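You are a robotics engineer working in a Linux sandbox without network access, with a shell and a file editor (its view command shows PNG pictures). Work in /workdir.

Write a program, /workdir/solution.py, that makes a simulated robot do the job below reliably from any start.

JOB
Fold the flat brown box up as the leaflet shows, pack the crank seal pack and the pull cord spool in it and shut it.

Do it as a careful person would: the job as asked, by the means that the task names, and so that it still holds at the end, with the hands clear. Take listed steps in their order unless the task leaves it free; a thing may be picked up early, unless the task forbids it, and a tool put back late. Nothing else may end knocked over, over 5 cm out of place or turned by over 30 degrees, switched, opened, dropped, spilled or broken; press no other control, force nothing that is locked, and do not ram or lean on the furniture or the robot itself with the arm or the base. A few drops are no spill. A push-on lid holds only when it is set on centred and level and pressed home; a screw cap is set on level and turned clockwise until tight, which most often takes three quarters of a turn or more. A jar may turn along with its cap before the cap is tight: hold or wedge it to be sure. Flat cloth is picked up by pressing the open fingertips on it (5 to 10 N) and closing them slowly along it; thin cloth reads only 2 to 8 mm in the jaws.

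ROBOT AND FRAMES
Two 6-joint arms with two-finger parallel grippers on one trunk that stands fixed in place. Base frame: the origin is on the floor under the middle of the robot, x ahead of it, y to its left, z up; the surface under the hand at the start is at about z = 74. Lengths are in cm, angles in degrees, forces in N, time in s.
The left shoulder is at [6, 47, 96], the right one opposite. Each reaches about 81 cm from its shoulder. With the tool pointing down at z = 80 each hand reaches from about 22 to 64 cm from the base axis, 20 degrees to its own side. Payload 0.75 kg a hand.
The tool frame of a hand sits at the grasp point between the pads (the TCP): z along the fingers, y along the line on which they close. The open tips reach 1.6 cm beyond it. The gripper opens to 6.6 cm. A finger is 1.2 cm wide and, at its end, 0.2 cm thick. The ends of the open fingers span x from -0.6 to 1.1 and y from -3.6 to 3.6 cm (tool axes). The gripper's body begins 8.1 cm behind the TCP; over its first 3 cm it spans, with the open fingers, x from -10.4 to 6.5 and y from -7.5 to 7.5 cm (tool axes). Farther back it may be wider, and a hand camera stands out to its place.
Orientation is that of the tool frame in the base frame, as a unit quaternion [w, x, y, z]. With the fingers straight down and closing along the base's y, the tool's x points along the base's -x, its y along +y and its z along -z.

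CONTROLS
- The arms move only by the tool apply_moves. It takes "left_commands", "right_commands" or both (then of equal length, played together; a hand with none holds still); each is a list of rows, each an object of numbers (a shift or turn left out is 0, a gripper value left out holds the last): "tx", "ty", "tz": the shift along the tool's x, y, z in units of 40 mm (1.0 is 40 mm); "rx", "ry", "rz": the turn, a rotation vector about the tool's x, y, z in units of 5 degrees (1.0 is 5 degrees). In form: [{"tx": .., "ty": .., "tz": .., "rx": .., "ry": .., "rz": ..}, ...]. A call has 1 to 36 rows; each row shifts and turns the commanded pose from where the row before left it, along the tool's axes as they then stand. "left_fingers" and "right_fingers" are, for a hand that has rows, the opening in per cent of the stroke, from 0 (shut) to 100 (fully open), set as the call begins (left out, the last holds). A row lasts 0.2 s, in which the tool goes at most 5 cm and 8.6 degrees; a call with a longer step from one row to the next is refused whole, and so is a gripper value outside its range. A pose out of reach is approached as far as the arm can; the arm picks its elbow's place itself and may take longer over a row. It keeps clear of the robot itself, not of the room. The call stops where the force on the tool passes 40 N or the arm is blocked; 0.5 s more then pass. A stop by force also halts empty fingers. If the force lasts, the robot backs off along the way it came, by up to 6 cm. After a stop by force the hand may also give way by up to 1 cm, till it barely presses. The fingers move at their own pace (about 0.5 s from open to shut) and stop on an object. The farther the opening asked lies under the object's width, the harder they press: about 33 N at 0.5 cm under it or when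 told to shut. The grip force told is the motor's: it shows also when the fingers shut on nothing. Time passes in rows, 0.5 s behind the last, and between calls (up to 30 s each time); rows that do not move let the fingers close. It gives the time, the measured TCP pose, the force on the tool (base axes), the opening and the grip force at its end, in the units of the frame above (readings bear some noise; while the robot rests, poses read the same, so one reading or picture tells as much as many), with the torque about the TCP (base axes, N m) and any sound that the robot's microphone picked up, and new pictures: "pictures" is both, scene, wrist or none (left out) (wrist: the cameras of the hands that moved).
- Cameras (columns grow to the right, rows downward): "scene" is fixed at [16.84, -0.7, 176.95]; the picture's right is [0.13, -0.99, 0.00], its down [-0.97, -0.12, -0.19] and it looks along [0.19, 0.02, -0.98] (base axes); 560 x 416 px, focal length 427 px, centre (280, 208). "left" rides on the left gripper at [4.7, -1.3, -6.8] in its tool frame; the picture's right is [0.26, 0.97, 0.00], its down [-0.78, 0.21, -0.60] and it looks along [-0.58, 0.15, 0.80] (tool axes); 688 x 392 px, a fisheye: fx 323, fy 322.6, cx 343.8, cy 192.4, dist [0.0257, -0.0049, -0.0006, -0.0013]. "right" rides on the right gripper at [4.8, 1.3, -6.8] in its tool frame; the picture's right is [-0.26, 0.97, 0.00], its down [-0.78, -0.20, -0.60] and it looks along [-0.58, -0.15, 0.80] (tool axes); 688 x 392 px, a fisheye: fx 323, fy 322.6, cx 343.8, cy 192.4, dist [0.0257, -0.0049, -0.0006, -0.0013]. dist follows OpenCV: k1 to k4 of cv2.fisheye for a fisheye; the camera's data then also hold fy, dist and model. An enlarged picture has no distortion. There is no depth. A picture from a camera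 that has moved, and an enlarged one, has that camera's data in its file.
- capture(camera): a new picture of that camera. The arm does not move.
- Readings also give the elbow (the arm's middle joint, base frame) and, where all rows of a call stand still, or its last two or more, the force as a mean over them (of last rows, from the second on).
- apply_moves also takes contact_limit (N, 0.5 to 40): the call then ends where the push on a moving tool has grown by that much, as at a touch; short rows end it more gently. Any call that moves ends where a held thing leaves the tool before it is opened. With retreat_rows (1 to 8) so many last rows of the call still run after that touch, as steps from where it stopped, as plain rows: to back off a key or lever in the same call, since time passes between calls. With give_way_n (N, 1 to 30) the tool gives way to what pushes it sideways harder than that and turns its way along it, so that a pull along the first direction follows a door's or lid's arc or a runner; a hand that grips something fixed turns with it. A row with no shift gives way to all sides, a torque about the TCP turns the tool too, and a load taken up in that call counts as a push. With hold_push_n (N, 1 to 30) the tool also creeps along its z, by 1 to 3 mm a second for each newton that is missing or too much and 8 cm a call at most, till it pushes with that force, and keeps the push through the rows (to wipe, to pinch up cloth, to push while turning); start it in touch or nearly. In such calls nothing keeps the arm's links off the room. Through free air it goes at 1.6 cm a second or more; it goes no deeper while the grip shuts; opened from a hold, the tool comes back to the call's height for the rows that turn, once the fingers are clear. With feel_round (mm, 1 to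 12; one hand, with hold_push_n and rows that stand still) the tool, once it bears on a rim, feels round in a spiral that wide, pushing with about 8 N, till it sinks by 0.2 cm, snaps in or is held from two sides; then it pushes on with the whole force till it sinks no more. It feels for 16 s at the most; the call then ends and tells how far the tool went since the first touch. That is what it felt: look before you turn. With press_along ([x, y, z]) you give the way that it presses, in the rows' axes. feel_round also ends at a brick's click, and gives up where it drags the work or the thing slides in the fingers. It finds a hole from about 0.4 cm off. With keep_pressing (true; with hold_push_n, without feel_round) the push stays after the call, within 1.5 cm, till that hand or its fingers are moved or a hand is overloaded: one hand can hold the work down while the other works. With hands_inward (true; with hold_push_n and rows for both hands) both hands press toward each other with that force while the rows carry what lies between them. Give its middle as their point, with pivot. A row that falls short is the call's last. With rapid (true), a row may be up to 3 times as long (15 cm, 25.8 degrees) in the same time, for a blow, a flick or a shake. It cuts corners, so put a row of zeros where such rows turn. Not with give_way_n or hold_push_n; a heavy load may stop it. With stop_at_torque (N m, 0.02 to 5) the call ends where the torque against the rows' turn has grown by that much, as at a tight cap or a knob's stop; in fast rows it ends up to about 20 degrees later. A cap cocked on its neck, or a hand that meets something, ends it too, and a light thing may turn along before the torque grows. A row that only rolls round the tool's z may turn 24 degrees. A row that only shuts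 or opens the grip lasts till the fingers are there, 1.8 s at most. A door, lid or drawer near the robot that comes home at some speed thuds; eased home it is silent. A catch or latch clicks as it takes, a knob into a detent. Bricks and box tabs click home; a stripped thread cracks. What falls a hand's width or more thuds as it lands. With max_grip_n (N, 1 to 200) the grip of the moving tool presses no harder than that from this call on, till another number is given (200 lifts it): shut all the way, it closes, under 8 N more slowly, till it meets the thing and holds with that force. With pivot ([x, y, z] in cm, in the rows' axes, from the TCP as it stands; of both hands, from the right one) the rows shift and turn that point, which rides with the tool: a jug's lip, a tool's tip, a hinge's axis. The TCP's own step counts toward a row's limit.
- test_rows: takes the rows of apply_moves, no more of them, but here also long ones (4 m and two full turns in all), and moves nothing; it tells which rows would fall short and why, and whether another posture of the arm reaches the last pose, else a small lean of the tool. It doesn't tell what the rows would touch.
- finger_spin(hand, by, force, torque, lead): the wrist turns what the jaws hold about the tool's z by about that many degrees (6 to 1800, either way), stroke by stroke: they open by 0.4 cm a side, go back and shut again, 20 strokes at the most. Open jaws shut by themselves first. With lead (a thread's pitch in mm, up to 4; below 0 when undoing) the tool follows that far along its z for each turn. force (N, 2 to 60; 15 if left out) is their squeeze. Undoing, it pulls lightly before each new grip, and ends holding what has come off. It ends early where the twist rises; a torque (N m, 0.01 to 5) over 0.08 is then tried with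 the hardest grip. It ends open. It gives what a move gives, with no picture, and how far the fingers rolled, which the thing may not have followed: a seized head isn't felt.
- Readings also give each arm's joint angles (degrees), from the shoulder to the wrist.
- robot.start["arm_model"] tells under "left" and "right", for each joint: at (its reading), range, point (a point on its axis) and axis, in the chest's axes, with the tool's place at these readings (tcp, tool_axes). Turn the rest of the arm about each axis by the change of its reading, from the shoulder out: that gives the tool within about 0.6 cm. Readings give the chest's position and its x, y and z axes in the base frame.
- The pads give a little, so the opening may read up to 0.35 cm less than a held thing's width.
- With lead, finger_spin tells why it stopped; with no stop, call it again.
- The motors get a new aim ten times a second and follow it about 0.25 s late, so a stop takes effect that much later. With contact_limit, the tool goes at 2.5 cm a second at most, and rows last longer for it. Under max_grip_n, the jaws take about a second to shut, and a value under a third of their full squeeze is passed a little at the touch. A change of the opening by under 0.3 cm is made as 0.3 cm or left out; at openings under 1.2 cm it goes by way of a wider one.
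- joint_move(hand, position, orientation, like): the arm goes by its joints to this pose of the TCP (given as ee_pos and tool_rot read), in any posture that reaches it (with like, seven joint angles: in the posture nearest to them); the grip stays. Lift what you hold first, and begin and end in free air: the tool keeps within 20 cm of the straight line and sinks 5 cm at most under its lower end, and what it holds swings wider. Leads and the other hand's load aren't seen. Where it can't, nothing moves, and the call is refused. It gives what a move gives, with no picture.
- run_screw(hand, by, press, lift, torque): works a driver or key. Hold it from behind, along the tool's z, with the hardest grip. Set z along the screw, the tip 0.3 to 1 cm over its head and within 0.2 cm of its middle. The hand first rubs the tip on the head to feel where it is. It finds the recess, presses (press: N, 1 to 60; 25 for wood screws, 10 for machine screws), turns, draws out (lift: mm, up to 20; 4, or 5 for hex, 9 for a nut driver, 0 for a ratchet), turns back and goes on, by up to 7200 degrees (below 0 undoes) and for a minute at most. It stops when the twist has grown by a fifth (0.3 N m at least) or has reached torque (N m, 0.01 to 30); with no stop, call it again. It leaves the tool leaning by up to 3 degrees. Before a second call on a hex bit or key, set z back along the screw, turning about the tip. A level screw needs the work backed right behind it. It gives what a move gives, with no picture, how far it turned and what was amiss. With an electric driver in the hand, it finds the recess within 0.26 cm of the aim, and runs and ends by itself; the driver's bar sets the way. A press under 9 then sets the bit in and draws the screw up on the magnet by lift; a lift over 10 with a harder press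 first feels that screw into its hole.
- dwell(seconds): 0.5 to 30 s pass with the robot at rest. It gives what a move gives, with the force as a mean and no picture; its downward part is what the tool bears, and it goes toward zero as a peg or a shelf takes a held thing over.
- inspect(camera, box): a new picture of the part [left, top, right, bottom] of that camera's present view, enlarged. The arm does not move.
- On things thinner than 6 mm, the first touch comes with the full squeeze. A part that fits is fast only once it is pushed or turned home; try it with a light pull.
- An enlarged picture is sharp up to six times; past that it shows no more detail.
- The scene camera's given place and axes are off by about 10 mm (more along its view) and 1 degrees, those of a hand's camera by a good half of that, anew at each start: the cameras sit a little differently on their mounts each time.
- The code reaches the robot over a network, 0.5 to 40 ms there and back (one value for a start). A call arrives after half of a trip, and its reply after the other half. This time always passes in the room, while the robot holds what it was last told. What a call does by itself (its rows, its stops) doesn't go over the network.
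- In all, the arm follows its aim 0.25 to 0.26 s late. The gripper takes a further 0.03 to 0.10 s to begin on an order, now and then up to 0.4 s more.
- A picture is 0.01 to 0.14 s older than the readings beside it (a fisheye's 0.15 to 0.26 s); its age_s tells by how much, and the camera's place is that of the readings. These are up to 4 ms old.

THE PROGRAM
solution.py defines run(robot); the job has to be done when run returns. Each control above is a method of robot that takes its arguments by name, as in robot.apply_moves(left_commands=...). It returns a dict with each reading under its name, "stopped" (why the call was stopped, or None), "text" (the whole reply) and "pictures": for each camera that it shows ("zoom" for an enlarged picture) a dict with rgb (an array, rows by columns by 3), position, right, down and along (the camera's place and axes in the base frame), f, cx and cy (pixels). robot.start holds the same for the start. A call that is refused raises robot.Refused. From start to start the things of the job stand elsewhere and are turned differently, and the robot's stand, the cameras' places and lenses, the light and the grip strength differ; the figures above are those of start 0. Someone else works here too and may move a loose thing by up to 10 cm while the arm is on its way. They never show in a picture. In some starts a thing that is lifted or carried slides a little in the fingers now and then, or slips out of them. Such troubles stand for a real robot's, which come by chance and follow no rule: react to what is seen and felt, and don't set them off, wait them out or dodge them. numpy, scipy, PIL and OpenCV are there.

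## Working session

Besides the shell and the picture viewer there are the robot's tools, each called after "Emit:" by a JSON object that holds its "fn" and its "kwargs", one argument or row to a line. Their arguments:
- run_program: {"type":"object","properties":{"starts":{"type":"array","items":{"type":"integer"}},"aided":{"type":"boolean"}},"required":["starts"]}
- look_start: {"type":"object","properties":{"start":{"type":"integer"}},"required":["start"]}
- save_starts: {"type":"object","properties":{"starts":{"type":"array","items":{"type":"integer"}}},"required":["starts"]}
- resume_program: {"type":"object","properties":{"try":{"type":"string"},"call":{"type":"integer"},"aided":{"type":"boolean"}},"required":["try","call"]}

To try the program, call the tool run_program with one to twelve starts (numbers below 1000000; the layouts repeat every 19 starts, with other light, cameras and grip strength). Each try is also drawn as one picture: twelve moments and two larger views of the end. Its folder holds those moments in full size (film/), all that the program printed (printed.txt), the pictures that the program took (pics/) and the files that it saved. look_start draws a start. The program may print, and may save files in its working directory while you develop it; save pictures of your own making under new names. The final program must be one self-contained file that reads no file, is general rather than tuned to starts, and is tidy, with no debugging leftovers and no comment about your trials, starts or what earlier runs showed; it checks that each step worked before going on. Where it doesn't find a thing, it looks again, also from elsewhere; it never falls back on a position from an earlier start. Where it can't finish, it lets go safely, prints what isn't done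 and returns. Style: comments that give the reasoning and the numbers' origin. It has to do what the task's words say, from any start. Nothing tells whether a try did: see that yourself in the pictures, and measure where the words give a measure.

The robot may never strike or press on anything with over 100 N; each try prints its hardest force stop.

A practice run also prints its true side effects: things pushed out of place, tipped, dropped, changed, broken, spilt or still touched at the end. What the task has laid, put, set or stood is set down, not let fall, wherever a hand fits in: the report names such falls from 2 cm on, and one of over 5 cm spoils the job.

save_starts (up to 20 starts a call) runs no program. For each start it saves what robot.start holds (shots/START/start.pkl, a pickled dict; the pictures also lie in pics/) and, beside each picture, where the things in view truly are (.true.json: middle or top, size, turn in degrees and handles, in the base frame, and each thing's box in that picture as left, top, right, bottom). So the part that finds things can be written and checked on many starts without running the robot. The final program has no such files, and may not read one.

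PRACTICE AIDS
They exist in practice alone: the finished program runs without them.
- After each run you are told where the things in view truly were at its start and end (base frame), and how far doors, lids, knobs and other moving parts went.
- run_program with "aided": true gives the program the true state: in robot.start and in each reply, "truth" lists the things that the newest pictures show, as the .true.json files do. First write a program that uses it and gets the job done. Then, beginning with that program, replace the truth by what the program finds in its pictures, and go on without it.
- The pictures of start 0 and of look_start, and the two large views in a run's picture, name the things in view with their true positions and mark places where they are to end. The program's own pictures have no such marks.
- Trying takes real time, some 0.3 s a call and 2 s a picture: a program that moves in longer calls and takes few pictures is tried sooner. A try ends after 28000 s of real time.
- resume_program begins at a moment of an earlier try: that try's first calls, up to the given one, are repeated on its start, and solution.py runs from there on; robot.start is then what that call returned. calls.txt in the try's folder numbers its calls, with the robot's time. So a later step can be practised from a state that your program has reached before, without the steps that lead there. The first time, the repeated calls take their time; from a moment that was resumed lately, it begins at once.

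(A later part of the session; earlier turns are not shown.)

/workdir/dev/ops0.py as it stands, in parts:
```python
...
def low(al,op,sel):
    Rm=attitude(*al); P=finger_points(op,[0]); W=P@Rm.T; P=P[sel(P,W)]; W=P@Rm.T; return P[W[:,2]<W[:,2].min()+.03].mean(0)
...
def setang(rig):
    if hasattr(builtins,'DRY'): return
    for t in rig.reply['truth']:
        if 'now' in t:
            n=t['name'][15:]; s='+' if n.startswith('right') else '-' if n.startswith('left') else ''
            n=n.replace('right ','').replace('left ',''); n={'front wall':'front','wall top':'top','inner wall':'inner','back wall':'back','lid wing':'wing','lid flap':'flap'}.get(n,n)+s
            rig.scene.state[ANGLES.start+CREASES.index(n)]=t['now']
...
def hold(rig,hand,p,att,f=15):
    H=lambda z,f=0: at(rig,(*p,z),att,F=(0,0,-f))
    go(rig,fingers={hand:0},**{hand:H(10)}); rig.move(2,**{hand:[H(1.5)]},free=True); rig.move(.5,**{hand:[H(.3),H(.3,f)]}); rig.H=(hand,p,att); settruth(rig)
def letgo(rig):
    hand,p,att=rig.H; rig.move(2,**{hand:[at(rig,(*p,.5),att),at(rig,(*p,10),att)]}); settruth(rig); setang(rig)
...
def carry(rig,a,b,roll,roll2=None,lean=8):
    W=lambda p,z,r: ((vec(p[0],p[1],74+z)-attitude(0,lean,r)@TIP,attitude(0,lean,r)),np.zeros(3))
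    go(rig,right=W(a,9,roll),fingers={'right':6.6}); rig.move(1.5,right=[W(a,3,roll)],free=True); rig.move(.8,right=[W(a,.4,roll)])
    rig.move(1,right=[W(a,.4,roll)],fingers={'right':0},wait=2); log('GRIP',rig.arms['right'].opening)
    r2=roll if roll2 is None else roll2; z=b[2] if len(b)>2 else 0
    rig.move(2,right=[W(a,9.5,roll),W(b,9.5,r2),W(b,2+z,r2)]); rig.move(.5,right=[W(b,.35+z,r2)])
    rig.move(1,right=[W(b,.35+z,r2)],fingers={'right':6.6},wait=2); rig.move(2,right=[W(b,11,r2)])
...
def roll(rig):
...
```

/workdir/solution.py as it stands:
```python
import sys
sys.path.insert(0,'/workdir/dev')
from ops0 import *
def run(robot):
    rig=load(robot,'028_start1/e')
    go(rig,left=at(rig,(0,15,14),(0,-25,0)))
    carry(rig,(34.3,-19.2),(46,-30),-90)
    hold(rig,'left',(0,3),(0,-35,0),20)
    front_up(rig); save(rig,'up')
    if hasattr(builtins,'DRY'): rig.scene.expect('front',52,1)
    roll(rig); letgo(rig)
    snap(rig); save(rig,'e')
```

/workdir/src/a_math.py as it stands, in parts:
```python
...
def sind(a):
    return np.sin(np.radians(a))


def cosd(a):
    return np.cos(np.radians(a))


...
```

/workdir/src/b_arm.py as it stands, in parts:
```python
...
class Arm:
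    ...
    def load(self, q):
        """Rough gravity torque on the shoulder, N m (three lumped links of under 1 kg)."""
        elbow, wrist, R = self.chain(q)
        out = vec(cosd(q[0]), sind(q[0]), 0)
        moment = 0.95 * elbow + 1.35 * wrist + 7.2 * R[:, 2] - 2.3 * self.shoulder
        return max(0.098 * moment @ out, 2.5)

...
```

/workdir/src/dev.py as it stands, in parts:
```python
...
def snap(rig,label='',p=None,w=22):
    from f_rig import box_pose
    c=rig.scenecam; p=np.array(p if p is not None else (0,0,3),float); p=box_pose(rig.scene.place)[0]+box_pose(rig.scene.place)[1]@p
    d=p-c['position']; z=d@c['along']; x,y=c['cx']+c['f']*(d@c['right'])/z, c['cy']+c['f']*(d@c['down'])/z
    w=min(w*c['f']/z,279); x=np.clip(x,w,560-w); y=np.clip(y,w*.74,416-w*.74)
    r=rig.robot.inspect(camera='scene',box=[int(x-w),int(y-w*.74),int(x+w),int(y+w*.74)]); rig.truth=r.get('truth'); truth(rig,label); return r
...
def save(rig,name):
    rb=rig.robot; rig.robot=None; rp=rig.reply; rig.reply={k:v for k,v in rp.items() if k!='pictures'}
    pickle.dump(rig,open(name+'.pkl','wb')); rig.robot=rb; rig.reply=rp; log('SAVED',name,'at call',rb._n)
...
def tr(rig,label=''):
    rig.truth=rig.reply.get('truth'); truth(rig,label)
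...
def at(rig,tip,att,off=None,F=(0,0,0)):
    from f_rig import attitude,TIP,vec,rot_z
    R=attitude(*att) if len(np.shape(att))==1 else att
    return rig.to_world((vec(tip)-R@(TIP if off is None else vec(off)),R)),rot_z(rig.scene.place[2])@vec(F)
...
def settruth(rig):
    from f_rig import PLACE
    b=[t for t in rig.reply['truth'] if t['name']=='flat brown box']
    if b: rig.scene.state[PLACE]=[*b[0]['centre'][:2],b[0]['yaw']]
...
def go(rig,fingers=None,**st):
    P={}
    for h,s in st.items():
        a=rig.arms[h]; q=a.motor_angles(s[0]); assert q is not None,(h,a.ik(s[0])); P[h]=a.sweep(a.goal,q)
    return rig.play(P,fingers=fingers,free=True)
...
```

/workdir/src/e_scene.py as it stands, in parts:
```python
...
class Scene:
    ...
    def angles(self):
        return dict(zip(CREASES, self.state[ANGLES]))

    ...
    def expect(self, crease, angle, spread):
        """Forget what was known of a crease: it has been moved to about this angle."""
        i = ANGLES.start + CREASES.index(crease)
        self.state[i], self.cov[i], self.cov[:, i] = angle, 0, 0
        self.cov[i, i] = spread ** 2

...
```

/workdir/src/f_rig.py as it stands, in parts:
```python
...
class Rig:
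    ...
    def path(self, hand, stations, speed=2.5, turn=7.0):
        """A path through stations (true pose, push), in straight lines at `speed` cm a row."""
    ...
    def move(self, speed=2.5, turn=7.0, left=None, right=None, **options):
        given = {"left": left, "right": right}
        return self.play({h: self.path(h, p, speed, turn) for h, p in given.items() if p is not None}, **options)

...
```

```bash
cd /workdir && cat src/d_card.py src/e_room.py src/e_scene.py
```

```text
from c_cam import *  #dev


# ---------------------------------------------------------------- the box

# The box frame has its origin on the table under the middle of the bottom panel, with v along
# the blank toward the lid and u across it. Outlines (cm) are measured on the flat blank.
CARD = 0.3
HALF_U, HALF_V, WALL = 8.65, 7.65, 5.8
LID_HALF, LID_LENGTH = 8.2, 14.31


def both_halves(half):
    return half + [(-u, v) for u, v in reversed(half)]


def make_panels():
    """name: (parent, point on its crease, crease axis for folding up, outline)."""
    to_front, to_back = (-1, 0, 0), (1, 0, 0)
    panels = {
        "bottom": (None, (0, 0), to_back, both_halves([(8.65, -7.65), (8.65, 7.65)])),
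        "front": ("bottom", (0, -7.65), to_front, both_halves([(8.8, -13.47), (8.8, -7.65)])),
        "top": ("front", (0, -13.47), to_front, both_halves([(8.33, -14.15), (8.36, -13.47)])),
        "inner": ("top", (0, -14.15), to_front, both_halves(
            [(3.0, -19.77), (3.25, -20.07), (6.3, -20.07), (6.52, -19.77), (8.05, -19.77), (8.33, -14.15)])),
        "back": ("bottom", (0, 7.65), to_back, both_halves([(8.63, 7.65), (8.63, 13.44)])),
        "lid": ("back", (0, 13.44), to_back, both_halves([(8.2, 13.44), (8.2, 27.75)])),
        "flap": ("lid", (0, 27.75), to_back, both_halves([(7.7, 27.75), (6.5, 32.67)])),
    }
    side = [(8.65, -7.36), (14.42, -7.36), (14.42, 7.36), (8.65, 7.36)]
    ear = [(8.97, 7.32), (14.22, 7.32), (14.22, 11.31), (13.2, 13.31), (8.97, 13.31)]
    wing = [(8.2, 14.15), (9.15, 14.35), (10.0, 14.9), (11.1, 16.03), (12.12, 17.6), (13.12, 19.57),
            (13.12, 25.1), (8.2, 27.07)]
    for s, mark in ((1, "+"), (-1, "-")):
        def flip(outline, t=1):
            return [(s * u, t * v) for u, v in outline][::s * t]
        panels["side" + mark] = ("bottom", (s * 8.65, 0), (0, -s, 0), flip(side))
        panels["front ear" + mark] = ("side" + mark, (0, -7.32), to_front, flip(ear, -1))
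        panels["back ear" + mark] = ("side" + mark, (0, 7.32), to_back, flip(ear))
        panels["wing" + mark] = ("lid", (s * 8.2, 0), (0, -s, 0), flip(wing))
    return panels


PANELS = make_panels()
CREASES = list(PANELS)[1:]
SLOTS = [[(s * 4.765 + a * 1.835, -6.98 + b * 0.24) for a, b in ((-1, -1), (-1, 1), (1, 1), (1, -1))]
         for s in (1, -1)]


def fold(angles):
    """Pose of each panel in the box frame; a panel's flat (u, v, height over mid-card) is its own frame."""
    poses = {"bottom": (vec(0, 0, CARD / 2), np.eye(3))}
    for name in CREASES:
        parent, (u, v), axis, _ = PANELS[name]
        R = rot_x(axis[0] * angles[name]) if axis[0] else rot_y(axis[1] * angles[name])
        poses[name] = compose(poses[parent], (vec(u, v, 0) - R @ vec(u, v, 0), R))
    return poses


def on_panel(angles, name, u, v, height=0.0):
    p, R = fold(angles)[name]
    return p + R @ vec(u, v, height)


def edge_samples():
    """Points along every panel's outline and the slots: panel number, place, direction."""
    rows = []
    for i, (name, panel) in enumerate(PANELS.items()):
        for outline in [panel[3]] + (SLOTS if name == "bottom" else []):
            for a, b in zip(vec(outline), np.roll(vec(outline), -1, 0)):
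                length = norm(b - a)
                if length > 0.9:
                    for t in np.linspace(0.25, length - 0.25, max(2, int(length / 0.6))):
                        rows.append(np.r_[i, a + (b - a) * t / length, 0, (b - a) / length, 0])
    rows = np.array(rows)
    return rows[:, 0].astype(int), rows[:, 1:4], rows[:, 4:7]


EDGE_PANEL, EDGE_POINT, EDGE_ALONG = edge_samples()


def stacked(angles):
    poses = list(fold(angles).values())
    return np.array([p for p, _ in poses]), np.array([R for _, R in poses])


def inside(outline, points):
    a = vec(outline)
    b = np.roll(a, -1, 0)
    x, y = points[:, :1], points[:, 1:2]
    crosses = (a[:, 1] > y) != (b[:, 1] > y)
    at = a[:, 0] + (y - a[:, 1]) * (b[:, 0] - a[:, 0]) / (b[:, 1] - a[:, 1] + 1e-12)
    return (crosses & (x < at)).sum(1) % 2 == 1


def card_hits(angles, eye, points):
    """For rays from the eye through the points: how far along (1 = at the point) each panel is met."""
    hits = np.full((len(points), len(PANELS)), np.inf)
    for i, ((name, (p, R)), panel) in enumerate(zip(fold(angles).items(), PANELS.values())):
        o, d = (eye - p) @ R, (points - eye) @ R
        t = -o[2] / np.where(np.abs(d[:, 2]) < 1e-9, 1e-9, d[:, 2])
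        at = o[:2] + t[:, None] * d[:, :2]
        met = (t > 0) & inside(panel[3], at)
        if name == "bottom":
            met &= ~(inside(SLOTS[0], at) | inside(SLOTS[1], at))
        hits[met, i] = t[met]
    return hits


def silhouette(picture, pose, angles, reach):
    """Match the model's outline against the table in a picture (pose: camera in the box frame).

    Returns the matched points (panel number, place on it), their pixels and normals, and the
    panel numbers of all the points that should have shown.
    """
    shifts, turns = stacked(angles)
    R = turns[EDGE_PANEL]
    along = np.einsum("nij,nj->ni", R, EDGE_ALONG)
    face = R[:, :, 2]
    outward = np.cross(along, face)
    middle = shifts[EDGE_PANEL] + np.einsum("nij,nj->ni", R, EDGE_POINT)
    # Of the card's two faces, the one whose edge lies farther out makes the outline.
    beyond = np.cross(along, middle - pose[0])
    beyond *= np.sign((beyond * outward).sum(1))[:, None] / np.linalg.norm(beyond, axis=1)[:, None]
    height = np.sign((beyond * face).sum(1)) * CARD / 2
    points = middle + height[:, None] * face
    x, n = picture.across(points, along, beyond, pose)
    rows, columns = picture.light.shape
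    shows = (np.isinf(card_hits(angles, pose[0], points + 0.2 * beyond)).all(1)
             & ((points - pose[0]) @ pose[1][:, 2] > 1)
             & (x > 3).all(1) & (x < (columns - 4, rows - 4)).all(1))
    good, seen = picture.card_edges(x[shows], n[shows], reach)
    local = EDGE_POINT + height[:, None] * (0, 0, 1)
    return EDGE_PANEL[shows][good], local[shows][good], seen[good], n[shows][good], EDGE_PANEL[shows]


def table_map(views, cell=0.5):
    """The table from above, x from 0 to 80 and y from -60 to 80: +1 card, -1 table, 0 anything else."""
    x, y = np.meshgrid(np.arange(0, 80, cell), np.arange(-60, 80, cell), indexing="ij")
    points = np.stack([x, y, np.full_like(x, TABLE + CARD)], -1)
    votes = np.zeros_like(x)
    for picture, pose in views:
        pixels = picture.project(points, pose)
        warmth = picture.sample(picture.warmth, pixels, 0)
        lit = (picture.sample(picture.light, pixels, 0) > 110) & ((points - pose[0]) @ pose[1][:, 2] > 1)
        votes += lit * ((warmth > 0.11) * 1.0 - (warmth < -0.04))
    return np.clip(votes, -1, 1).astype(np.float32)


def find_blank(views, cell=0.5):
    """Best match of the flat blank's shape anywhere on the table: score (up to 1) and (x, y, yaw)."""
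    half = int(38 / cell)
    seen = cv2.copyMakeBorder(table_map(views, cell), half, half, half, half, cv2.BORDER_CONSTANT, value=0)
    best = (-1, None)
    for yaw in range(-180, 180, 3):
        shape = np.zeros((2 * half + 1,) * 2, np.uint8)
        for panel in PANELS.values():
            outline = vec(panel[3]) @ rot_z(yaw)[:2, :2].T / cell + half
            cv2.fillPoly(shape, [np.int32(np.round(outline[:, ::-1] * 16))], 1, shift=4)
        # Card just inside the outline and table just outside it count alike, so that a plain
        # brown floor or wall scores nothing.
        ring = cv2.getStructuringElement(cv2.MORPH_ELLIPSE, (13, 13))
        outer, inner = cv2.dilate(shape, ring) - shape, shape - 0.8 * cv2.erode(shape, ring)
        pattern = (inner / inner.sum() - outer / outer.sum()).astype(np.float32) / 2
        _, score, _, (j, i) = cv2.minMaxLoc(cv2.matchTemplate(seen, pattern, cv2.TM_CCORR))
        if score > best[0]:
            best = (score, vec(i * cell, j * cell - 60, yaw))
    return best


def box_pose(place):
    return vec(place[0], place[1], TABLE), rot_z(place[2])
from e_scene import *  #dev


# ---------------------------------------------------------------- keeping clear

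def finger_points(opening, depths):
    """Points on the four long edges of both fingers, so far behind their ends (tool frame)."""
    d = vec(depths)[:, None]
    x = np.hstack([-0.08 - 0.353 * d, 0.9 + 0.208 * d])
    y = opening / 2 + np.hstack([0.096 * d, 0.256 + 0.41 * d])
    return np.array([(x[k, i], s * y[k, j], 1.6 - d[k, 0])
                     for k in range(len(d)) for i in (0, 1) for j in (0, 1) for s in (1, -1)])


def hand_balls(side, opening):
    """Balls (x, y, z, radius in the tool frame) that cover a hand behind its fingers' blades."""
    balls = [(x, s * (opening / 2 + 1.5), z, 1.3) for s in (1, -1) for x in (-1.3, 0, 1.5) for z in (-5, -7)]
    balls += [(x, y, -9.1, 1.3) for x in (-0.8, 0.8) for y in np.linspace(-6.5, 6.5, 7)]
    balls += [(5.3, -1.3 * side, -8.3, 1.2), (3.2, -1.3 * side, -9, 1.0)]
    balls += [(-1.2, 0, -12, 3.2), (-5.2, 0, -13, 2.0), (-8.7, 0, -12.3, 3.0), (0, 0, -16.3, 4.2), (0, 0, -20, 3.6)]
    return vec(balls)


def arm_balls(arm, q, opening, blades=True):
    """The hand and forearm at motor angles q as balls in the base frame."""
    elbow, wrist, R = arm.chain(q + arm.offsets(q))
    balls = hand_balls(arm.side, opening)
    if blades:
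        points = finger_points(opening, np.arange(0, 5.7, 0.7))
        balls = np.vstack([balls, np.c_[points, np.zeros(len(points))]])
    balls[:, :3] = wrist + R[:, 2] * HAND + balls[:, :3] @ R.T
    t = np.linspace(0.15, 1, 7)[:, None]
    return np.vstack([balls, np.c_[wrist + t * (elbow - wrist), np.full(7, 3.4)]])


def outline_planes(outline):
    hull = cv2.convexHull(np.float32(outline))[:, 0].astype(float)
    along = np.roll(hull, -1, 0) - hull
    normals = np.c_[along[:, 1], -along[:, 0]] / np.linalg.norm(along, axis=1)[:, None]
    return normals, (normals * hull).sum(1)


PANEL_PLANES = {name: outline_planes(panel[3]) for name, panel in PANELS.items()}


def card_gaps(points, angles):
    """Distance of points (box frame) from each panel's card."""
    gaps = {}
    for name, (p, R) in fold(angles).items():
        local = (points - p) @ R
        normals, offsets = PANEL_PLANES[name]
        beyond = np.maximum((local[:, :2] @ normals.T - offsets).max(1), 0)
        gaps[name] = np.hypot(beyond, np.maximum(np.abs(local[:, 2]) - CARD / 2, 0))
    return gaps


def ball_gap(a, b):
    return (cdist(a[:, :3], b[:, :3]) - a[:, 3:] - b[:, 3]).min()


def plate_gap(balls):
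    """The robot refuses to bring a hand within x < 17.8 and z < 83.4, where its own deck is."""
    dx, dz = balls[:, 0] - 17.9, balls[:, 2] - 83.5
    return (np.where((dx > 0) | (dz > 0), np.hypot(np.maximum(dx, 0), np.maximum(dz, 0)), np.maximum(dx, dz))
            - balls[:, 3]).min()


def attitude(lean_u, lean_v, roll):
    """Fingers down, turned by `roll` about the upright, then leant so that they point toward +u and +v.

    At roll 0 the jaws close along v and the hand's camera is on the -u side.
    """
    return rot((lean_v, -lean_u, 0)) @ rot_z(roll) @ DOWN
from d_card import *  #dev


# ---------------------------------------------------------------- what is known

N_ERRORS = len(ERROR_SPREAD)
PART = {"left": slice(0, N_ERRORS), "right": slice(N_ERRORS, 2 * N_ERRORS),
        "scene": slice(2 * N_ERRORS, 2 * N_ERRORS + 6)}
PLACE = slice(2 * N_ERRORS + 6, 2 * N_ERRORS + 9)
ANGLES = slice(PLACE.stop, PLACE.stop + len(CREASES))
# What the error model leaves unexplained in a single picture (cm, degrees): play in the joints.
PICTURE_SPREAD = vec(0.08, 0.08, 0.08, 0.2, 0.2, 0.2)


class View:
    """A picture, the camera that took it and, for a hand's camera, the arm's angles then."""

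    def __init__(self, camera, data, arm=None):
        self.camera, self.picture, self.arm = camera, Picture(data), arm
        self.q = arm.q.copy() if arm else None
        self.slack = np.zeros(6)

    def world_pose(self, state):
        errors = state[PART[self.camera]]
        return self.arm.camera_pose(self.q, errors) if self.arm else nudge(self.picture.pose, errors)

    def box_pose(self, state):
        return compose(invert(box_pose(state[PLACE])), self.world_pose(state))


class Scene:
    """A Kalman filter over the errors of arms and cameras, the box's place and its creases."""

    def __init__(self, arms):
        self.arms = arms
        self.state = np.zeros(ANGLES.stop)
        self.cov = np.diag(np.r_[ERROR_SPREAD, ERROR_SPREAD, 1, 1, 1.5, 1, 1, 1, 3, 3, 4,
                                 [0.2] * len(CREASES)] ** 2)
        self.adopt(self.state)

    def adopt(self, state):
        self.state = state
        for hand, arm in self.arms.items():
            arm.errors = state[PART[hand]]

    @property
    def place(self):
        return self.state[PLACE]

    @property
    def angles(self):
        return dict(zip(CREASES, self.state[ANGLES]))

    def doubt(self, crease):
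        i = ANGLES.start + CREASES.index(crease)
        return self.cov[i, i] ** 0.5

    def expect(self, crease, angle, spread):
        """Forget what was known of a crease: it has been moved to about this angle."""
        i = ANGLES.start + CREASES.index(crease)
        self.state[i], self.cov[i], self.cov[:, i] = angle, 0, 0
        self.cov[i, i] = spread ** 2

    def unsettle(self, shift, turn, place=None):
        """The box may have slid and turned by about this much (from `place`, if given)."""
        if place is not None:
            self.state[PLACE] = place
        self.cov[PLACE, PLACE] += np.diag(vec(shift, shift, turn) ** 2)

    def learn_mount(self, view):
        found = fit_mount(view.picture, view.arm)
        if found is None:
            return False
        seen, information = found
        rows = np.eye(len(self.state))[PART[view.camera]][6:12]
        # The finger's measured shape is itself good to about 0.3 mm and 0.2 degrees.
        noise = np.linalg.inv(information + 1e-3 * np.eye(6)) + np.diag(vec(0.03, 0.03, 0.05, 0.2, 0.2, 0.2) ** 2)
        gain = self.cov @ rows.T @ np.linalg.inv(rows @ self.cov @ rows.T + noise)
        self.adopt(self.state + gain @ (seen - rows @ self.state))
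        self.cov = self.cov - gain @ rows @ self.cov
        return True

    def evidence(self, view, state, matches, scale):
        """One picture's normal equations on the state, with its own slack eliminated."""
        panel, local, seen, normals, _ = matches
        base = view.box_pose(state)

        def residuals(y):
            shifts, turns = stacked(dict(zip(CREASES, y[6:])))
            points = shifts[panel] + np.einsum("nij,nj->ni", turns[panel], local)
            return ((view.picture.project(points, nudge(base, y[:6])) - seen) * normals).sum(1)

        r, J = jacobian(residuals, np.r_[view.slack, state[ANGLES]])
        H, g = robust_step(r, J, scale)
        chain = np.zeros((len(H), len(state)))
        chain[6:, ANGLES] = np.eye(len(CREASES))
        for i in np.r_[PART[view.camera], PLACE]:
            p, R = view.box_pose(state + 1e-3 * (np.arange(len(state)) == i))
            chain[:6, i] = np.r_[p - base[0], rotvec(R @ base[1].T)] / 1e-3
        own = np.diag(1 / PICTURE_SPREAD ** 2)
        inverse, pull, link = np.linalg.inv(H[:6, :6] + own), g[:6] + own @ view.slack, H[:6] @ chain
        return (chain.T @ H @ chain - link.T @ inverse @ link, chain.T @ g - link.T @ inverse @ pull,
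                lambda step: view.slack - inverse @ (pull + link @ step), r)

    def fit(self, views, reaches, first=None):
        """Fit the state to the pictures without adopting it.

        Returns the state, its covariance, and per panel how many outline points fit within a
        pixel or so and how many should have shown.
        """
        prior = np.linalg.inv(self.cov)
        state = (self.state if first is None else first).copy()
        for view in views:
            view.slack = np.zeros(6)
        for reach in reaches:
            angles = dict(zip(CREASES, state[ANGLES]))
            matches = [silhouette(v.picture, nudge(v.box_pose(state), v.slack), angles, reach) for v in views]
            for _ in range(2):
                parts = [self.evidence(v, state, m, max(0.5, reach / 5)) for v, m in zip(views, matches)]
                H = prior + sum(p[0] for p in parts)
                step = -np.linalg.solve(H, prior @ (state - self.state) + sum(p[1] for p in parts))
                state = state + step
                for view, part in zip(views, parts):
                    view.slack = part[2](step)
        fitting = sum(np.bincount(m[0][np.abs(p[3]) < 1.2], minlength=len(PANELS)) for m, p in zip(matches, parts))
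        due = sum(np.bincount(m[4], minlength=len(PANELS)) for m in matches)
        return state, np.linalg.inv(H), fitting, due

    def update(self, views, reaches=(20, 12, 7, 4, 2.5), firsts=(None,), least=25):
        """Adopt the best fit from these first guesses, if at least `least` points bear it out."""
        state, cov, fitting, due = max((self.fit(views, reaches, f) for f in firsts), key=lambda f: f[2].sum())
        self.fitting, self.due = dict(zip(PANELS, fitting)), dict(zip(PANELS, due))
        if fitting.sum() < least:
            return False
        self.adopt(state)
        self.cov = cov
        return True
```

```bash
cd /workdir && cat src/c_cam.py dev/dry.py dev/last.sh runs/007_start1/solution.py
```

```text
from b_arm import *  #dev


# ---------------------------------------------------------------- pictures

class Picture:
    """A picture with its lens model and the colour measure that tells card from the table."""

    def __init__(self, data):
        self.pose = vec(data["position"]), axes(data["along"], data["down"])
        self.f = vec(data["f"], data.get("fy", data["f"]))
        self.c = vec(data["cx"], data["cy"]) - 0.5
        self.fisheye = data["dist"] if data.get("model") == "fisheye" else None
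        self.rgb = cv2.GaussianBlur(np.asarray(data["rgb"], np.float32), (0, 0), 0.7)
        self.light = self.rgb.sum(2)
        self.red_blue = self.rgb[..., 0] - self.rgb[..., 2]
        # About +0.2 on brown card, -0.2 on the blue table, near 0 on grey, white and black.
        self.warmth = self.red_blue / (self.light + 30)

    def project(self, points, pose=None):
        p, R = pose or self.pose
        d = (points - p) @ R
        if self.fisheye is None:
            return self.c + self.f * d[..., :2] / np.maximum(d[..., 2:], 1e-3)
        r = np.maximum(np.hypot(d[..., 0], d[..., 1]), 1e-9)
        t = np.minimum(np.arctan2(r, d[..., 2]), 1.6)
        return self.c + self.f * d[..., :2] * (t * self.stretch(t) / r)[..., None]

    def stretch(self, t):
        k, t2 = self.fisheye, t * t
        return 1 + t2 * (k[0] + t2 * (k[1] + t2 * (k[2] + t2 * k[3])))

    def on_plane(self, pixels, z, pose=None):
        """Where the rays through these pixels meet the level plane at height z."""
        p, R = pose or self.pose
        m = (np.asarray(pixels, float) - self.c) / self.f
        if self.fisheye is not None:
            r = np.maximum(np.linalg.norm(m, axis=-1, keepdims=True), 1e-9)
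            t = r
            for _ in range(6):
                t = r / self.stretch(t)
            m = m * np.tan(np.minimum(t, 1.5)) / r
        d = np.concatenate([m, np.ones_like(m[..., :1])], -1) @ R.T
        return p + d * ((z - p[2]) / np.minimum(d[..., 2:], -1e-3))

    @staticmethod
    def sample(image, pixels, outside=np.nan):
        return map_coordinates(image, [pixels[..., 1], pixels[..., 0]], order=1, cval=outside)

    def across(self, points, along, outward, pose):
        """Pixels of edge points, and the edges' unit normals in the picture."""
        x = self.project(points, pose)
        t = self.project(points + 0.05 * along, pose) - x
        n = np.c_[t[:, 1], -t[:, 0]] / (np.linalg.norm(t, axis=1)[:, None] + 1e-9)
        side = ((self.project(points + 0.05 * outward, pose) - x) * n).sum(1)
        return x, n * np.where(side < 0, -1, 1)[:, None]

    def find_steps(self, x, n, reach, score, value):
        """Search along the normals for the best-scoring step; place it by the fall of `value`.

        score(inside, before, after, outside) gets sample positions 2.5 and 1 px to either side.
        Returns which points have a step, and its pixels.
        """
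        s = np.arange(-reach - 2.5, reach + 2.51, 0.5)
        line = x[:, None] + s[None, :, None] * n[:, None]
        g = np.nan_to_num(score(line))
        s = s[5:-5]
        best = (g * np.exp(-0.5 * (s / reach) ** 2)).argmax(1)
        v = np.nan_to_num(self.sample(value, line))
        window = np.abs(np.arange(len(s))[None] - best[:, None]) <= 4
        fall = (np.maximum(v[:, 4:-6] - v[:, 6:-4], 0) * window) ** 2
        shift = (fall * s).sum(1) / (fall.sum(1) + 1e-9)
        return g[np.arange(len(x)), best] > 0, x + shift[:, None] * n

    def card_edges(self, x, n, reach):
        """Steps from card (inside) to table (outside)."""
        def score(line):
            w = self.sample(self.warmth, line)
            fall = w[:, 3:-7] - w[:, 7:-3]
            return fall * (fall > 0.06) * (w[:, :-10] > 0.1) * (w[:, 10:] < -0.03)
        return self.find_steps(x, n, reach, score, self.red_blue)

    def dark_edges(self, x, n, reach):
        """Steps from a black finger (inside) to anything lighter."""
        def score(line):
            v = np.log(self.sample(self.light, line) + 20)
            rise = v[:, 8:-2] - v[:, 2:-8]
            return rise * (rise > 0.3)
        return self.find_steps(x, n, reach, score, -self.light)


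def robust_step(residuals, J, scale):
    """Normal equations of pixel residuals, with those far beyond `scale` played down.

    Neighbouring edge points err alike, so three of them count as one.
    """
    w = 1 / (scale ** 2 + residuals ** 2) / 3
    return J.T @ (J * w[:, None]), J.T @ (w * residuals)


def finger_edges(opening):
    """Points on the three straight edges by which the hand's camera sees each fingertip.

    Measured on the fingers: the end runs from x = -0.08 to 0.9 at z = 1.6; going back, the
    pad's far edge leaves it with slopes 0.353 (x) and 0.096 (y), the back's near edge with
    0.208 and 0.41.
    """
    edges = [((-0.08, 0, 1.6), (-0.353, 0.096, -1), (-1, 0, 0), np.linspace(0.3, 5, 12)),
             ((-0.08, 0, 1.6), (1, 0, 0), (0, 0, 1), np.linspace(0.2, 0.8, 5)),
             ((0.896, 0.256, 1.6), (0.208, 0.41, -1), (1, 1, 0), np.linspace(0.3, 3.2, 10))]
    rows = np.array([[(vec(a) + vec(0, opening / 2, 0) + t * vec(d)) * (1, s, 1),
                      unit(d) * (1, s, 1), vec(out) * (1, s, 1)]
                     for s in (1, -1) for a, d, out, ts in edges for t in ts])
    return rows[:, 0], rows[:, 1], rows[:, 2]


def fit_mount(picture, arm):
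    """The camera's error on its mount, from the open fingers in its picture.

    Returns the six errors and their information matrix, or None if the fingers don't stand out.
    """
    points, along, outward = finger_edges(arm.opening)
    nominal = arm.mount(np.zeros(len(ERROR_SPREAD)))
    prior = np.diag(1 / ERROR_SPREAD[6:12] ** 2)
    seeds = [arm.errors[6:12]] + [np.r_[s * e, 0, 0, 0] for e in np.diag([0.6, 0.6, 1.0]) for s in (1, -1)]
    for x in seeds:
        for reach in (30, 30, 15, 8, 4, 3):
            pixels, n = picture.across(points, along, outward, nudge(nominal, x))
            good, seen = picture.dark_edges(pixels, n, reach)
            for _ in range(3):
                r, J = jacobian(lambda e: ((picture.project(points, nudge(nominal, e)) - seen) * n).sum(1)[good], x)
                H, g = robust_step(r, J, max(0.4, reach / 5))
                x = x - np.linalg.solve(H + prior, g + prior @ x)
        if (np.abs(r) < 1).sum() >= 0.8 * len(points):
            return x, H
    return None
"""dry run of solution.py: the arms follow perfectly, no pictures"""
import sys,runpy,builtins,os,numpy as np
sys.path.insert(0,'/workdir/src')
os.makedirs('/tmp/dry',exist_ok=True); os.chdir('/tmp/dry')
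import dev,f_rig
from f_rig import *
class RB:
    start={'time_s':0,'text':'','stopped':None}; _n=0
    def apply_moves(s,**k): s._n+=1; s.k=k; return {'time_s':0,'text':'','stopped':None}
    k={}
    def dwell(s,**k): return {'time_s':0,'text':'','stopped':None}
def take(self,reply):
    self.reply=reply
    for h,a in self.arms.items():
        a.q=a.goal.copy(); a.read_pose=a.fk(a.q)
        if h+'_fingers' in self.robot.k: a.opening=self.robot.k[h+'_fingers']*.066
Rig.take=take; Arm.learn_lag=lambda *a:None
def tracer(rig,paths):
    from f_rig import arm_balls
    n=len(next(iter(paths.values()))); worst=(99,);pl=99
    for i in range(n):
        B={h:arm_balls(a,paths[h][i][0] if h in paths else a.goal,a.opening) for h,a in rig.arms.items()}
        worst=min(worst,(ball_gap(B['left'],B['right']),)); pl=min(pl,*[plate_gap(b) for b in B.values()])
    if worst[0]<1.5 or pl<.5 or '-v' in sys.argv: print('#',rig.robot._n,n,'hands %.1f plate %.1f'%(worst[0],pl),{h:(rig.tip(h).round(1).tolist(),rig.arms[h].q.round().astype(int).tolist()) for h in paths})
builtins.trace=tracer
for n in 'snap tr save settruth look truth'.split(): setattr(builtins,n,lambda *a,**k:None)
builtins.log=print; builtins.DRY=True
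runpy.run_path('/workdir/solution.py')['run'](RB())
print('dry ok')
d=$(ls -d /workdir/runs/* | tail -1); grep -B${1:-1} "TRUTH\|SAVED\|LOOK" $d/log.txt | grep -v "^--" | sed "s/'//g; s/front /f/g; s/back /b/g; s/, 74.[12]//" | cut -c1-${2:-200}; cp $d/pics/$(ls $d/pics | tail -1) /workdir/pics/z.png
import sys
sys.path.insert(0,'/workdir/src')
import dev
from f_rig import *
def run(robot):
    rig=Rig(robot); sc=rig.scene; rig.scenecam={k:v for k,v in robot.start['pictures']['scene'].items() if k!='rgb'}
    v=View('scene',robot.start['pictures']['scene']); s,x=find_blank([(v.picture,v.picture.pose)]); sc.state[PLACE]=x; log(s,x)
    for h in HANDS: log(sc.learn_mount(View(h,robot.start['pictures'][h],rig.arms[h])))
    log(sc.update([v],(12,7,4,2.5)),sc.place)
    prior=(sc.state.copy(),sc.cov.copy()); allv=[]
    cx=float(np.clip(sc.place[0],32,40)); cy=sc.place[1]+5
    # dx, dy (outward), z, lean toward +x, lean inward, roll
    for k,(dx,dy,z,lx,ly,ro) in enumerate([(-4,16,92,0,0,-60),(-2,13,86,25,35,-75),(0,13,85,-15,15,-10),(-2,14,84,20,0,-130),(-4,13,83,35,20,-30)]):
        P={}
        for h,a in rig.arms.items():
            s=a.side; R=rot((-s*ly,-lx,0))@rot_z(s*ro)@DOWN
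            q=a.motor_angles((vec(cx+dx,cy+s*dy,z),R)); log(h,q)
            if q is not None: P[h]=a.sweep(a.goal,q)
        rig.play(P,free=True)
        vs=rig.views(*P); t=time.time(); ok=sc.update(vs,(40,30,20,12,7,4,2.5) if k<2 else (20,12,7,4,2.5)); allv+=vs
        log(ok,sc.place,sum(sc.fitting.values()),sum(sc.due.values()),time.time()-t,'\n',sc.state[:13],sc.state[13:26],[v.slack for v in vs])
        for v in vs: overlay(sc,v,f'{k}{v.camera}')
    first=sc.state.copy(); sc.state,sc.cov=prior; sc.update(allv,(4,2.5),(first,))
    log(sc.place,'\n',sc.state[:13],sc.state[13:26],'\n',np.sqrt(np.diag(sc.cov)),'\n',np.array([v.slack for v in allv]),[a.lag for a in rig.arms.values()])
    save(rig,'cal')
```

Emit:
{"fn": "resume_program", "kwargs": {
  "try": "028_start1",
  "call": 146,
  "aided": true
}}

```text
start 1: the program ran to its end; ended at 435 s after 34 calls; force stops 3, the hardest at 54 N; side effects: none; picture: runs/029_start1/film.png
truly, at the start (base frame, cm): flat brown box middle [32.0, 11.5, 74.1], turned 2.0 degrees; crank seal pack middle [30.2, -30.9, 74.9], turned -1.0 degrees; flat brown box inside top [32.0, 11.6, 74.3], turned 2.0 degrees; pull cord spool middle [34.4, -18.1, 75.0], turned -73.0 degrees; flat brown box front wall middle [32.4, 0.9, 74.1], turned to -0.0 degrees (shut 90.0, open 0.0); flat brown box wall top middle [32.4, -2.3, 74.1], turned to -0.0 degrees (shut 90.0, open 0.0); flat brown box left front ear middle [20.8, 0.9, 74.1], turned to -0.0 degrees (shut 90.0, open 0.0); flat brown box left side middle [20.5, 11.1, 74.1], turned to -0.0 degrees (shut 90.0, open 0.0); flat brown box inner wall middle [32.5, -5.5, 74.1], turned to -0.0 degrees (shut 90.0, open 0.0); flat brown box right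 front ear middle [43.9, 1.5, 74.1], turned to -0.0 degrees (shut 90.0, open 0.0); flat brown box right side middle [43.6, 11.8, 74.1], turned to -0.0 degrees (shut 90.0, open 0.0); flat brown box back wall middle [31.7, 22.0, 74.1], turned to -0.0 degrees (shut 90.0, open 0.0); flat brown box left back ear middle [20.2, 21.4, 74.1], turned to 0.0 degrees (shut 90.0, open 0.0); flat brown box right back ear middle [43.3, 22.1, 74.1], turned to 0.0 degrees (shut 90.0, open 0.0); flat brown box lid middle [31.4, 32.1, 74.1], turned to 0.0 degrees (shut 90.0, open 0.0); flat brown box left lid wing middle [21.0, 32.1, 74.1], turned to 0.0 degrees (shut 90.0, open 0.0)
truly, at the end (base frame, cm): flat brown box middle [33.4, 4.2, 74.1], turned 0.0 degrees; crank seal pack middle [30.2, -30.9, 74.9], turned -1.0 degrees; flat brown box inside top [33.4, 4.4, 74.3], turned 0.0 degrees; pull cord spool middle [45.4, -29.7, 75.0], turned -67.0 degrees; flat brown box left front ear middle [27.1, -3.2, 77.6], turned to 89.1 degrees (shut 90.0, open 0.0); flat brown box right front ear middle [39.9, -3.2, 77.6], turned to 88.5 degrees (shut 90.0, open 0.0); flat brown box front wall middle [33.5, -6.4, 74.2], turned to 0.5 degrees (shut 90.0, open 0.0); flat brown box right back ear middle [39.9, 11.6, 77.6], turned to 89.0 degrees (shut 90.0, open 0.0); flat brown box wall top middle [33.5, -9.6, 74.2], turned to 0.9 degrees (shut 90.0, open 0.0); flat brown box left back ear middle [27.1, 11.6, 77.6], turned to 88.8 degrees (shut 90.0, open 0.0); flat brown box right side middle [42.7, 4.2, 77.0], turned to 77.4 degrees (shut 90.0, open 0.0); flat brown box left side middle [24.2, 4.2, 77.0], turned to 78.2 degrees (shut 90.0, open 0.0); flat brown box inner wall middle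 [33.5, -12.8, 74.3], turned to 0.7 degrees (shut 90.0, open 0.0); flat brown box back wall middle [33.4, 14.8, 74.2], turned to 0.0 degrees (shut 90.0, open 0.0); flat brown box lid middle [33.4, 24.8, 74.2], turned to -0.0 degrees (shut 90.0, open 0.0); flat brown box right lid wing middle [43.8, 25.2, 74.2], turned to 0.3 degrees (shut 90.0, open 0.0)
truly, parts that move: flat brown box front wall turns from 90 (shut) to 0 (open) degrees: -0 at the start, -0.1 to 0.6 on the way, 0.5 at the end; flat brown box wall top turns from 90 (shut) to 0 (open) degrees: -0 at the start, -0.5 to 0.9 on the way, 0.9 at the end; flat brown box left front ear turns from 90 (shut) to 0 (open) degrees: -0 at the start, -0 to 155.5 on the way, 89.1 at the end; flat brown box left side turns from 90 (shut) to 0 (open) degrees: -0 at the start, -0 to 86.7 on the way, 78.2 at the end; flat brown box inner wall turns from 90 (shut) to 0 (open) degrees: -0 at the start, -0 to 0.8 on the way, 0.7 at the end; flat brown box right front ear turns from 90 (shut) to 0 (open) degrees: -0 at the start, -0 to 154.3 on the way, 88.5 at the end; flat brown box right side turns from 90 (shut) to 0 (open) degrees: -0 at the start, -0 to 87.1 on the way, 77.4 at the end; flat brown box back wall turns from 90 (shut) to 0 (open) degrees: -0 at the start, -3.1 to 0.1 on the way, 0 at the end
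```

```bash
cd /workdir && cut -c1-330 runs/029_start1/log.txt | sed "s/'//g; s/front /f/g; s/back /b/g" | tail -42
```

```text
#8 t373.5 R[ 12.7  -33.2    0.35] e[-0.25  0.1  -0.07] F[-1  0  5] o5.1
#9 t374.6 R[ 12.7  -33.2    0.35] e[-0.31  0.08 -0.21] F[-2  0  2] o6.5
#10 t376.3 R[ 12.7 -33.2  11. ] e[-0.09  0.04 -0.14] F[-1 -1 -4] o6.5
#11 t377.7 L[-0.  3. 10.] e[-0.13  0.19 -0.19] F[-3  5  1] o0.0
#12 t379.2 L[-0.   3.   1.5] e[-0.12 -0.1  -0.05] F[-4  4  2] o0.0
#13 t381.8 L[-0.   3.   0.3] e[-0.16 -0.08  0.03] F[ 5 -7 20] o0.0
#14 t385.3 R[ -0.   -18.47  11.12] e[ 0.14  0.02 -0.09] F[ 5  3 -2] o6.5
#15 t386.6 R[ -0.   -18.47   3.62] e[-0.03 -0.03  0.03] F[-2 -2  2] o6.5
#16 t388.6 R[ -0.   -17.27   2.02] e[ 0.15 -0.93  0.1 ] F[-2 -5  7] o6.5 stopped in row 6 (right hand): the force on the tool passed its limit at 40 N (the readings are from after the stop); the commanded pose is now the measured one
#17 t393.8 R[ -0.   -16.51   6.27] e[-0.38  0.75  0.39] F[ 0  0 -4] o6.5
TRUTH lift ([33.4, 3.5, 74.1], 0.0, 0) {+bear: 89.2, -bear: 89.1, +side: 77.5, -side: 78.3, -fear: 89.3, +fear: 88.7}
#18 t395.7 R[ -0.   -18.47   2.52] e[0.02 0.06 0.11] F[1 1 2] o6.5
TRUTH off ([33.4, 3.5, 74.1], 0.0, 0) {+bear: 89.2, -bear: 89.1, +side: 77.5, -side: 78.3, +fear: 88.7, -fear: 89.3}
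#19 t403.5 R[-0.   -5.07 11.62] e[-0.46  0.32  0.13] F[-4 -5  2] o6.5
#20 t405.4 R[-0.   -5.07 11.62] e[-0.43  0.36  0.17] F[-3 -4  1] o6.5
TRUTH up ([33.4, 4.2, 74.1], 0.0, 0) {+bear: 89.0, -bear: 88.9, +side: 77.4, -side: 78.2, -fear: 89.1, +fear: 88.5, fwall: 0.6, wall top: 0.9, inner wall: 0.8}
#21 t408.2 R[ -0.   -16.47   8.12] e[-0.08  0.17  0.17] F[ 4  4 -4] o6.5
TRUTH off ([33.4, 4.2, 74.1], 0.0, 0) {+bear: 89.0, -bear: 88.8, inner wall: 0.8, +side: 77.4, -side: 78.2, wall top: 0.9, fwall: 0.6, +fear: 88.5, -fear: 89.1}
SAVED up at call 21
#22 t410.5 R[ -0.   -21.07  -3.22] e[-0.03 -0.62  5.33] F[-1  0  6] o6.5 stopped in row 9 (right hand): the force on the tool passed its limit at 54 N (the readings are from after the stop); the commanded pose is now the measured one
#23 t411.7 R[-0.   -7.53  8.18] e[ -0.02 -14.11  -6.09] F[-3 -3  7] o6.5 stopped in row 3 (right hand): the force on the tool passed its limit at 49 N (the readings are from after the stop); the commanded pose is now the measured one
TRUTH 90 ([33.4, 4.2, 74.1], 0.0, 0) {inner wall: 0.8, +bear: 89.0, -bear: 88.8, wall top: 0.9, +side: 77.4, -side: 78.2, +fear: 88.5, -fear: 89.1}
TRUTH  ([33.4, 4.2, 74.1], 0.0, 0) {inner wall: 0.8, +bear: 89.0, -bear: 88.8, wall top: 0.9, +side: 77.4, -side: 78.2, +fear: 88.5, -fear: 89.1}
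#25 t419.5 R[-0.   -5.49  3.69] e[-0.34 -0.65 -0.84] F[-5 -7  2] o5.5
TRUTH 110 ([33.4, 4.2, 74.1], 0.0, 0) {-fear: 89.1, +fear: 88.5, +bear: 89.0, -bear: 88.8, wall top: 0.9, +side: 77.4, -side: 78.2, inner wall: 0.8}
#26 t421.1 R[-0.   -5.8   3.12] e[-0.19 -0.75 -0.75] F[-4 -6  1] o4.6
TRUTH 128 ([33.4, 4.2, 74.1], 0.0, 0) {-fear: 89.1, +fear: 88.5, +bear: 89.0, -bear: 88.8, wall top: 0.9, +side: 77.4, -side: 78.2, inner wall: 0.8}
#27 t422.6 R[-0.   -6.47  3.07] e[-0.04 -0.73 -0.7 ] F[-4 -7  1] o3.2
TRUTH 146 ([33.4, 4.2, 74.1], 0.0, 0) {+fear: 88.5, -fear: 89.1, wall top: 0.9, +bear: 89.0, -bear: 88.8, +side: 77.4, -side: 78.2, inner wall: 0.8}
#28 t424.1 R[-0.   -6.99  3.14] e[-0.03 -0.67 -0.58] F[-5 -8  1] o2.2
TRUTH 162 ([33.4, 4.2, 74.1], 0.0, 0) {+fear: 88.5, -fear: 89.1, wall top: 0.9, +bear: 89.0, -bear: 88.8, +side: 77.4, -side: 78.2, inner wall: 0.8}
#29 t425.5 R[-0.   -7.46  3.04] e[-0.06 -0.68 -0.47] F[-5 -8  1] o0.0
TRUTH 180 ([33.4, 4.2, 74.1], 0.0, 0) {+fear: 88.5, -fear: 89.1, wall top: 0.9, +bear: 89.0, -bear: 88.8, inner wall: 0.8, +side: 77.4, -side: 78.2}
TRUTH held ([33.4, 4.2, 74.1], 0.0, 0) {+fear: 88.5, -fear: 89.1, wall top: 0.9, +bear: 89.0, -bear: 88.8, +side: 77.4, inner wall: 0.7, -side: 78.2}
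TRUTH  ([33.4, 4.2, 74.1], 0.0, 0) {+fear: 88.5, -fear: 89.1, wall top: 0.9, +bear: 89.0, -bear: 88.8, +side: 77.4, inner wall: 0.7, -side: 78.2}
#32 t430.4 R[-0.   -7.32  2.97] e[-0.05  0.04 -0.08] F[ 5  8 -1] o3.0
TRUTH open ([33.4, 4.2, 74.1], 0.0, 0) {+fear: 88.5, -fear: 89.1, wall top: 0.9, +bear: 89.0, -bear: 88.8, +side: 77.4, -side: 78.2, inner wall: 0.7}
#33 t431.9 R[-0.   -7.32  9.97] e[-0.19 -0.13 -0.4 ] F[ 1 -1 -4] o3.0
TRUTH off ([33.4, 4.2, 74.1], 0.0, 0) {+bear: 89.0, -bear: 88.8, +side: 77.4, -side: 78.2, -fear: 89.1, +fear: 88.5, wall top: 0.9, inner wall: 0.7}
#34 t435.0 L[-0.  3. 10.] e[ 1.21 -0.76  3.2 ] F[-1 -1 -4] o0.0
TRUTH  ([33.4, 4.2, 74.1], 0.0, 0) {-fear: 89.1, +fear: 88.5, +bear: 89.0, wall top: 0.9, -bear: 88.8, +side: 77.4, -side: 78.2, inner wall: 0.7}
SAVED e at call 35
```

View /workdir/runs/029_start1/film.png

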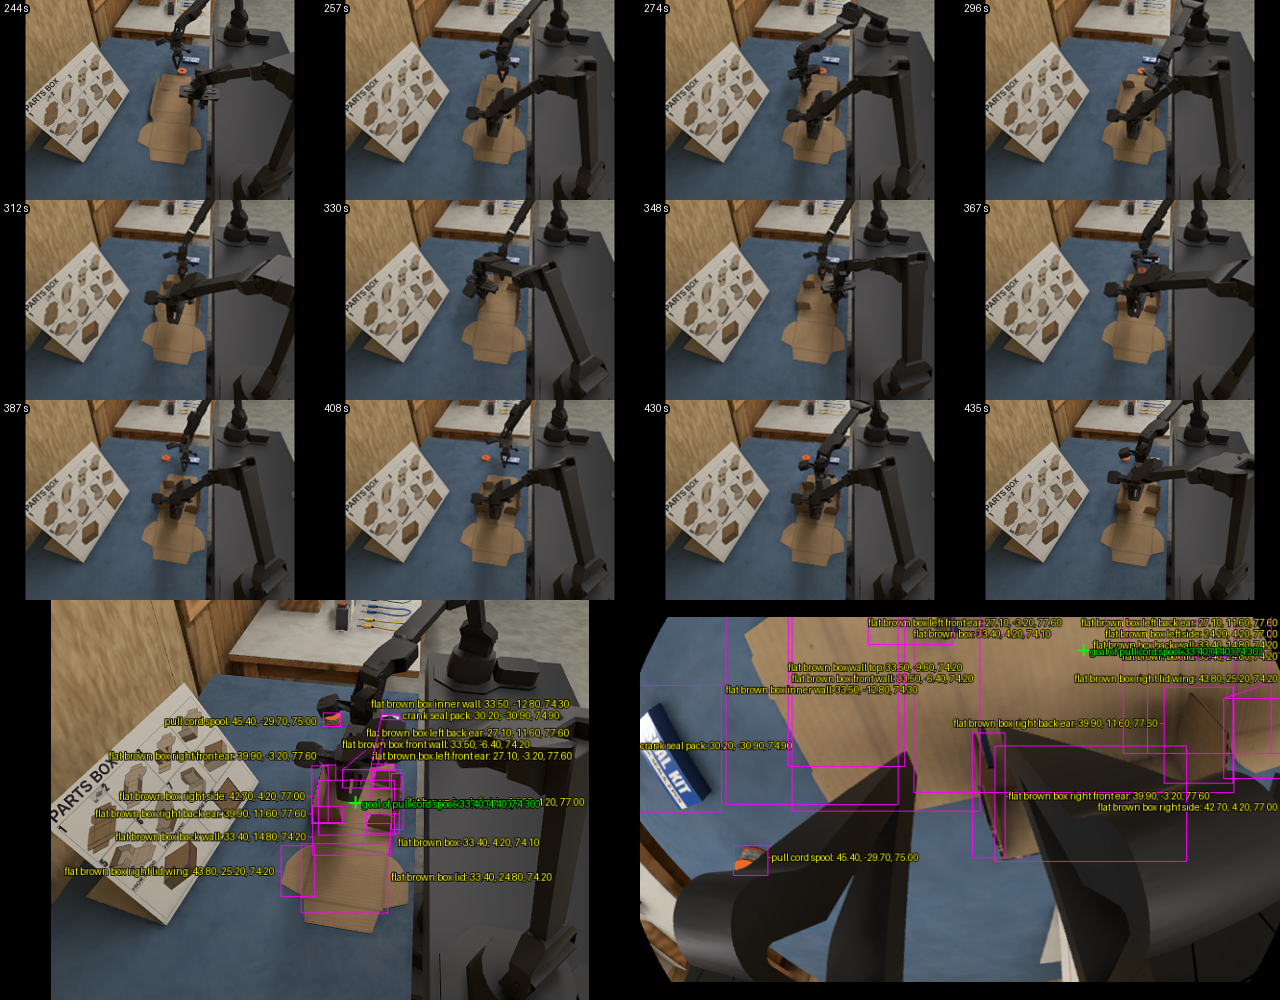

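```bash
cd /workdir && cat >> dev/ops0.py <<'EOF'
def need(ok,what=''):
    if not ok and not hasattr(builtins,'DRY'): raise SystemExit('FAILED '+str(what))
def front_up(rig,N=9):
    r=12.12
    def tool(lean):
        al=(0,lean,0); o=low(al,6.6,lambda P,W:(W[:,1]<W[:,1].mean())&(np.abs(P[:,1])<3.4))
        return lambda v,z,F=(0,0,0): at(rig,(0,v,z),al,o,F=F)
    def arc(a,N=0,T=0,r=r,dz=0,lean=16): return tool(lean)(-7.65-r*cosd(a)-dz*sind(lean-5),r*sind(a)-dz*cosd(lean-5),vec(0,cosd(a),-sind(a))*N+vec(0,sind(a),cosd(a))*T)
    P=tool(16)
    go(rig,right=P(-20.6,9),fingers={'right':6.6}); rig.move(2,right=[P(-20.6,1.5)],free=True)
    need(rig.move(.4,right=[P(-20.5,0,(0,0,-3)),P(-19.8,0,(0,2,-3))]))
    need(rig.move(.4,right=[arc(0,N,-2),arc(0,N),arc(7,N,2.5),arc(14,N,2.5),arc(22,N*.8,2.5)],wait=6)); tr(rig,'lift')
    rig.move(.8,right=[arc(12,0,0,12.8),P(-21,.6)]); tr(rig,'off'); setang(rig); settruth(rig); a0=rig.scene.angles['front']; need(a0>5,a0); a0=max(a0,8)
    h=r*sind(a0); P=tool(40)
    rig.move(.9,right=[P(-21,max(h-1.4,.5)),P(-19.2,max(h-1.4,.5))]+[arc(a,0,2.5,r=10.6,lean=40) for a in np.arange(a0+8,80,8)]+[P(-7.6,9.5,(0,3,0))],wait=18); tr(rig,'up')
    rig.move(1.5,right=[arc(a,0,0,r=10.6,lean=40) for a in (78,60,45)]+[P(-19,6)]); tr(rig,'off'); setang(rig); settruth(rig); need(rig.scene.angles['front']>35)
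EOF
cat > solution.py <<'EOF'
import sys
sys.path.insert(0,'/workdir/dev')
from ops0 import *
def run(robot):
    rig=load(robot,'028_start1/e')
    go(rig,left=at(rig,(0,15,14),(0,-25,0)))
    carry(rig,(34.3,-19.2),(46,-30),-90)
    hold(rig,'left',(0,4.5),(0,-40,0),20); save(rig,'hold')
    front_up(rig); save(rig,'up')
    if hasattr(builtins,'DRY'): rig.scene.expect('front',52,1)
    roll(rig); letgo(rig)
    snap(rig); save(rig,'e')
EOF
python3 dev/dry.py
```

```text
GRIP 0.0
dry ok
```

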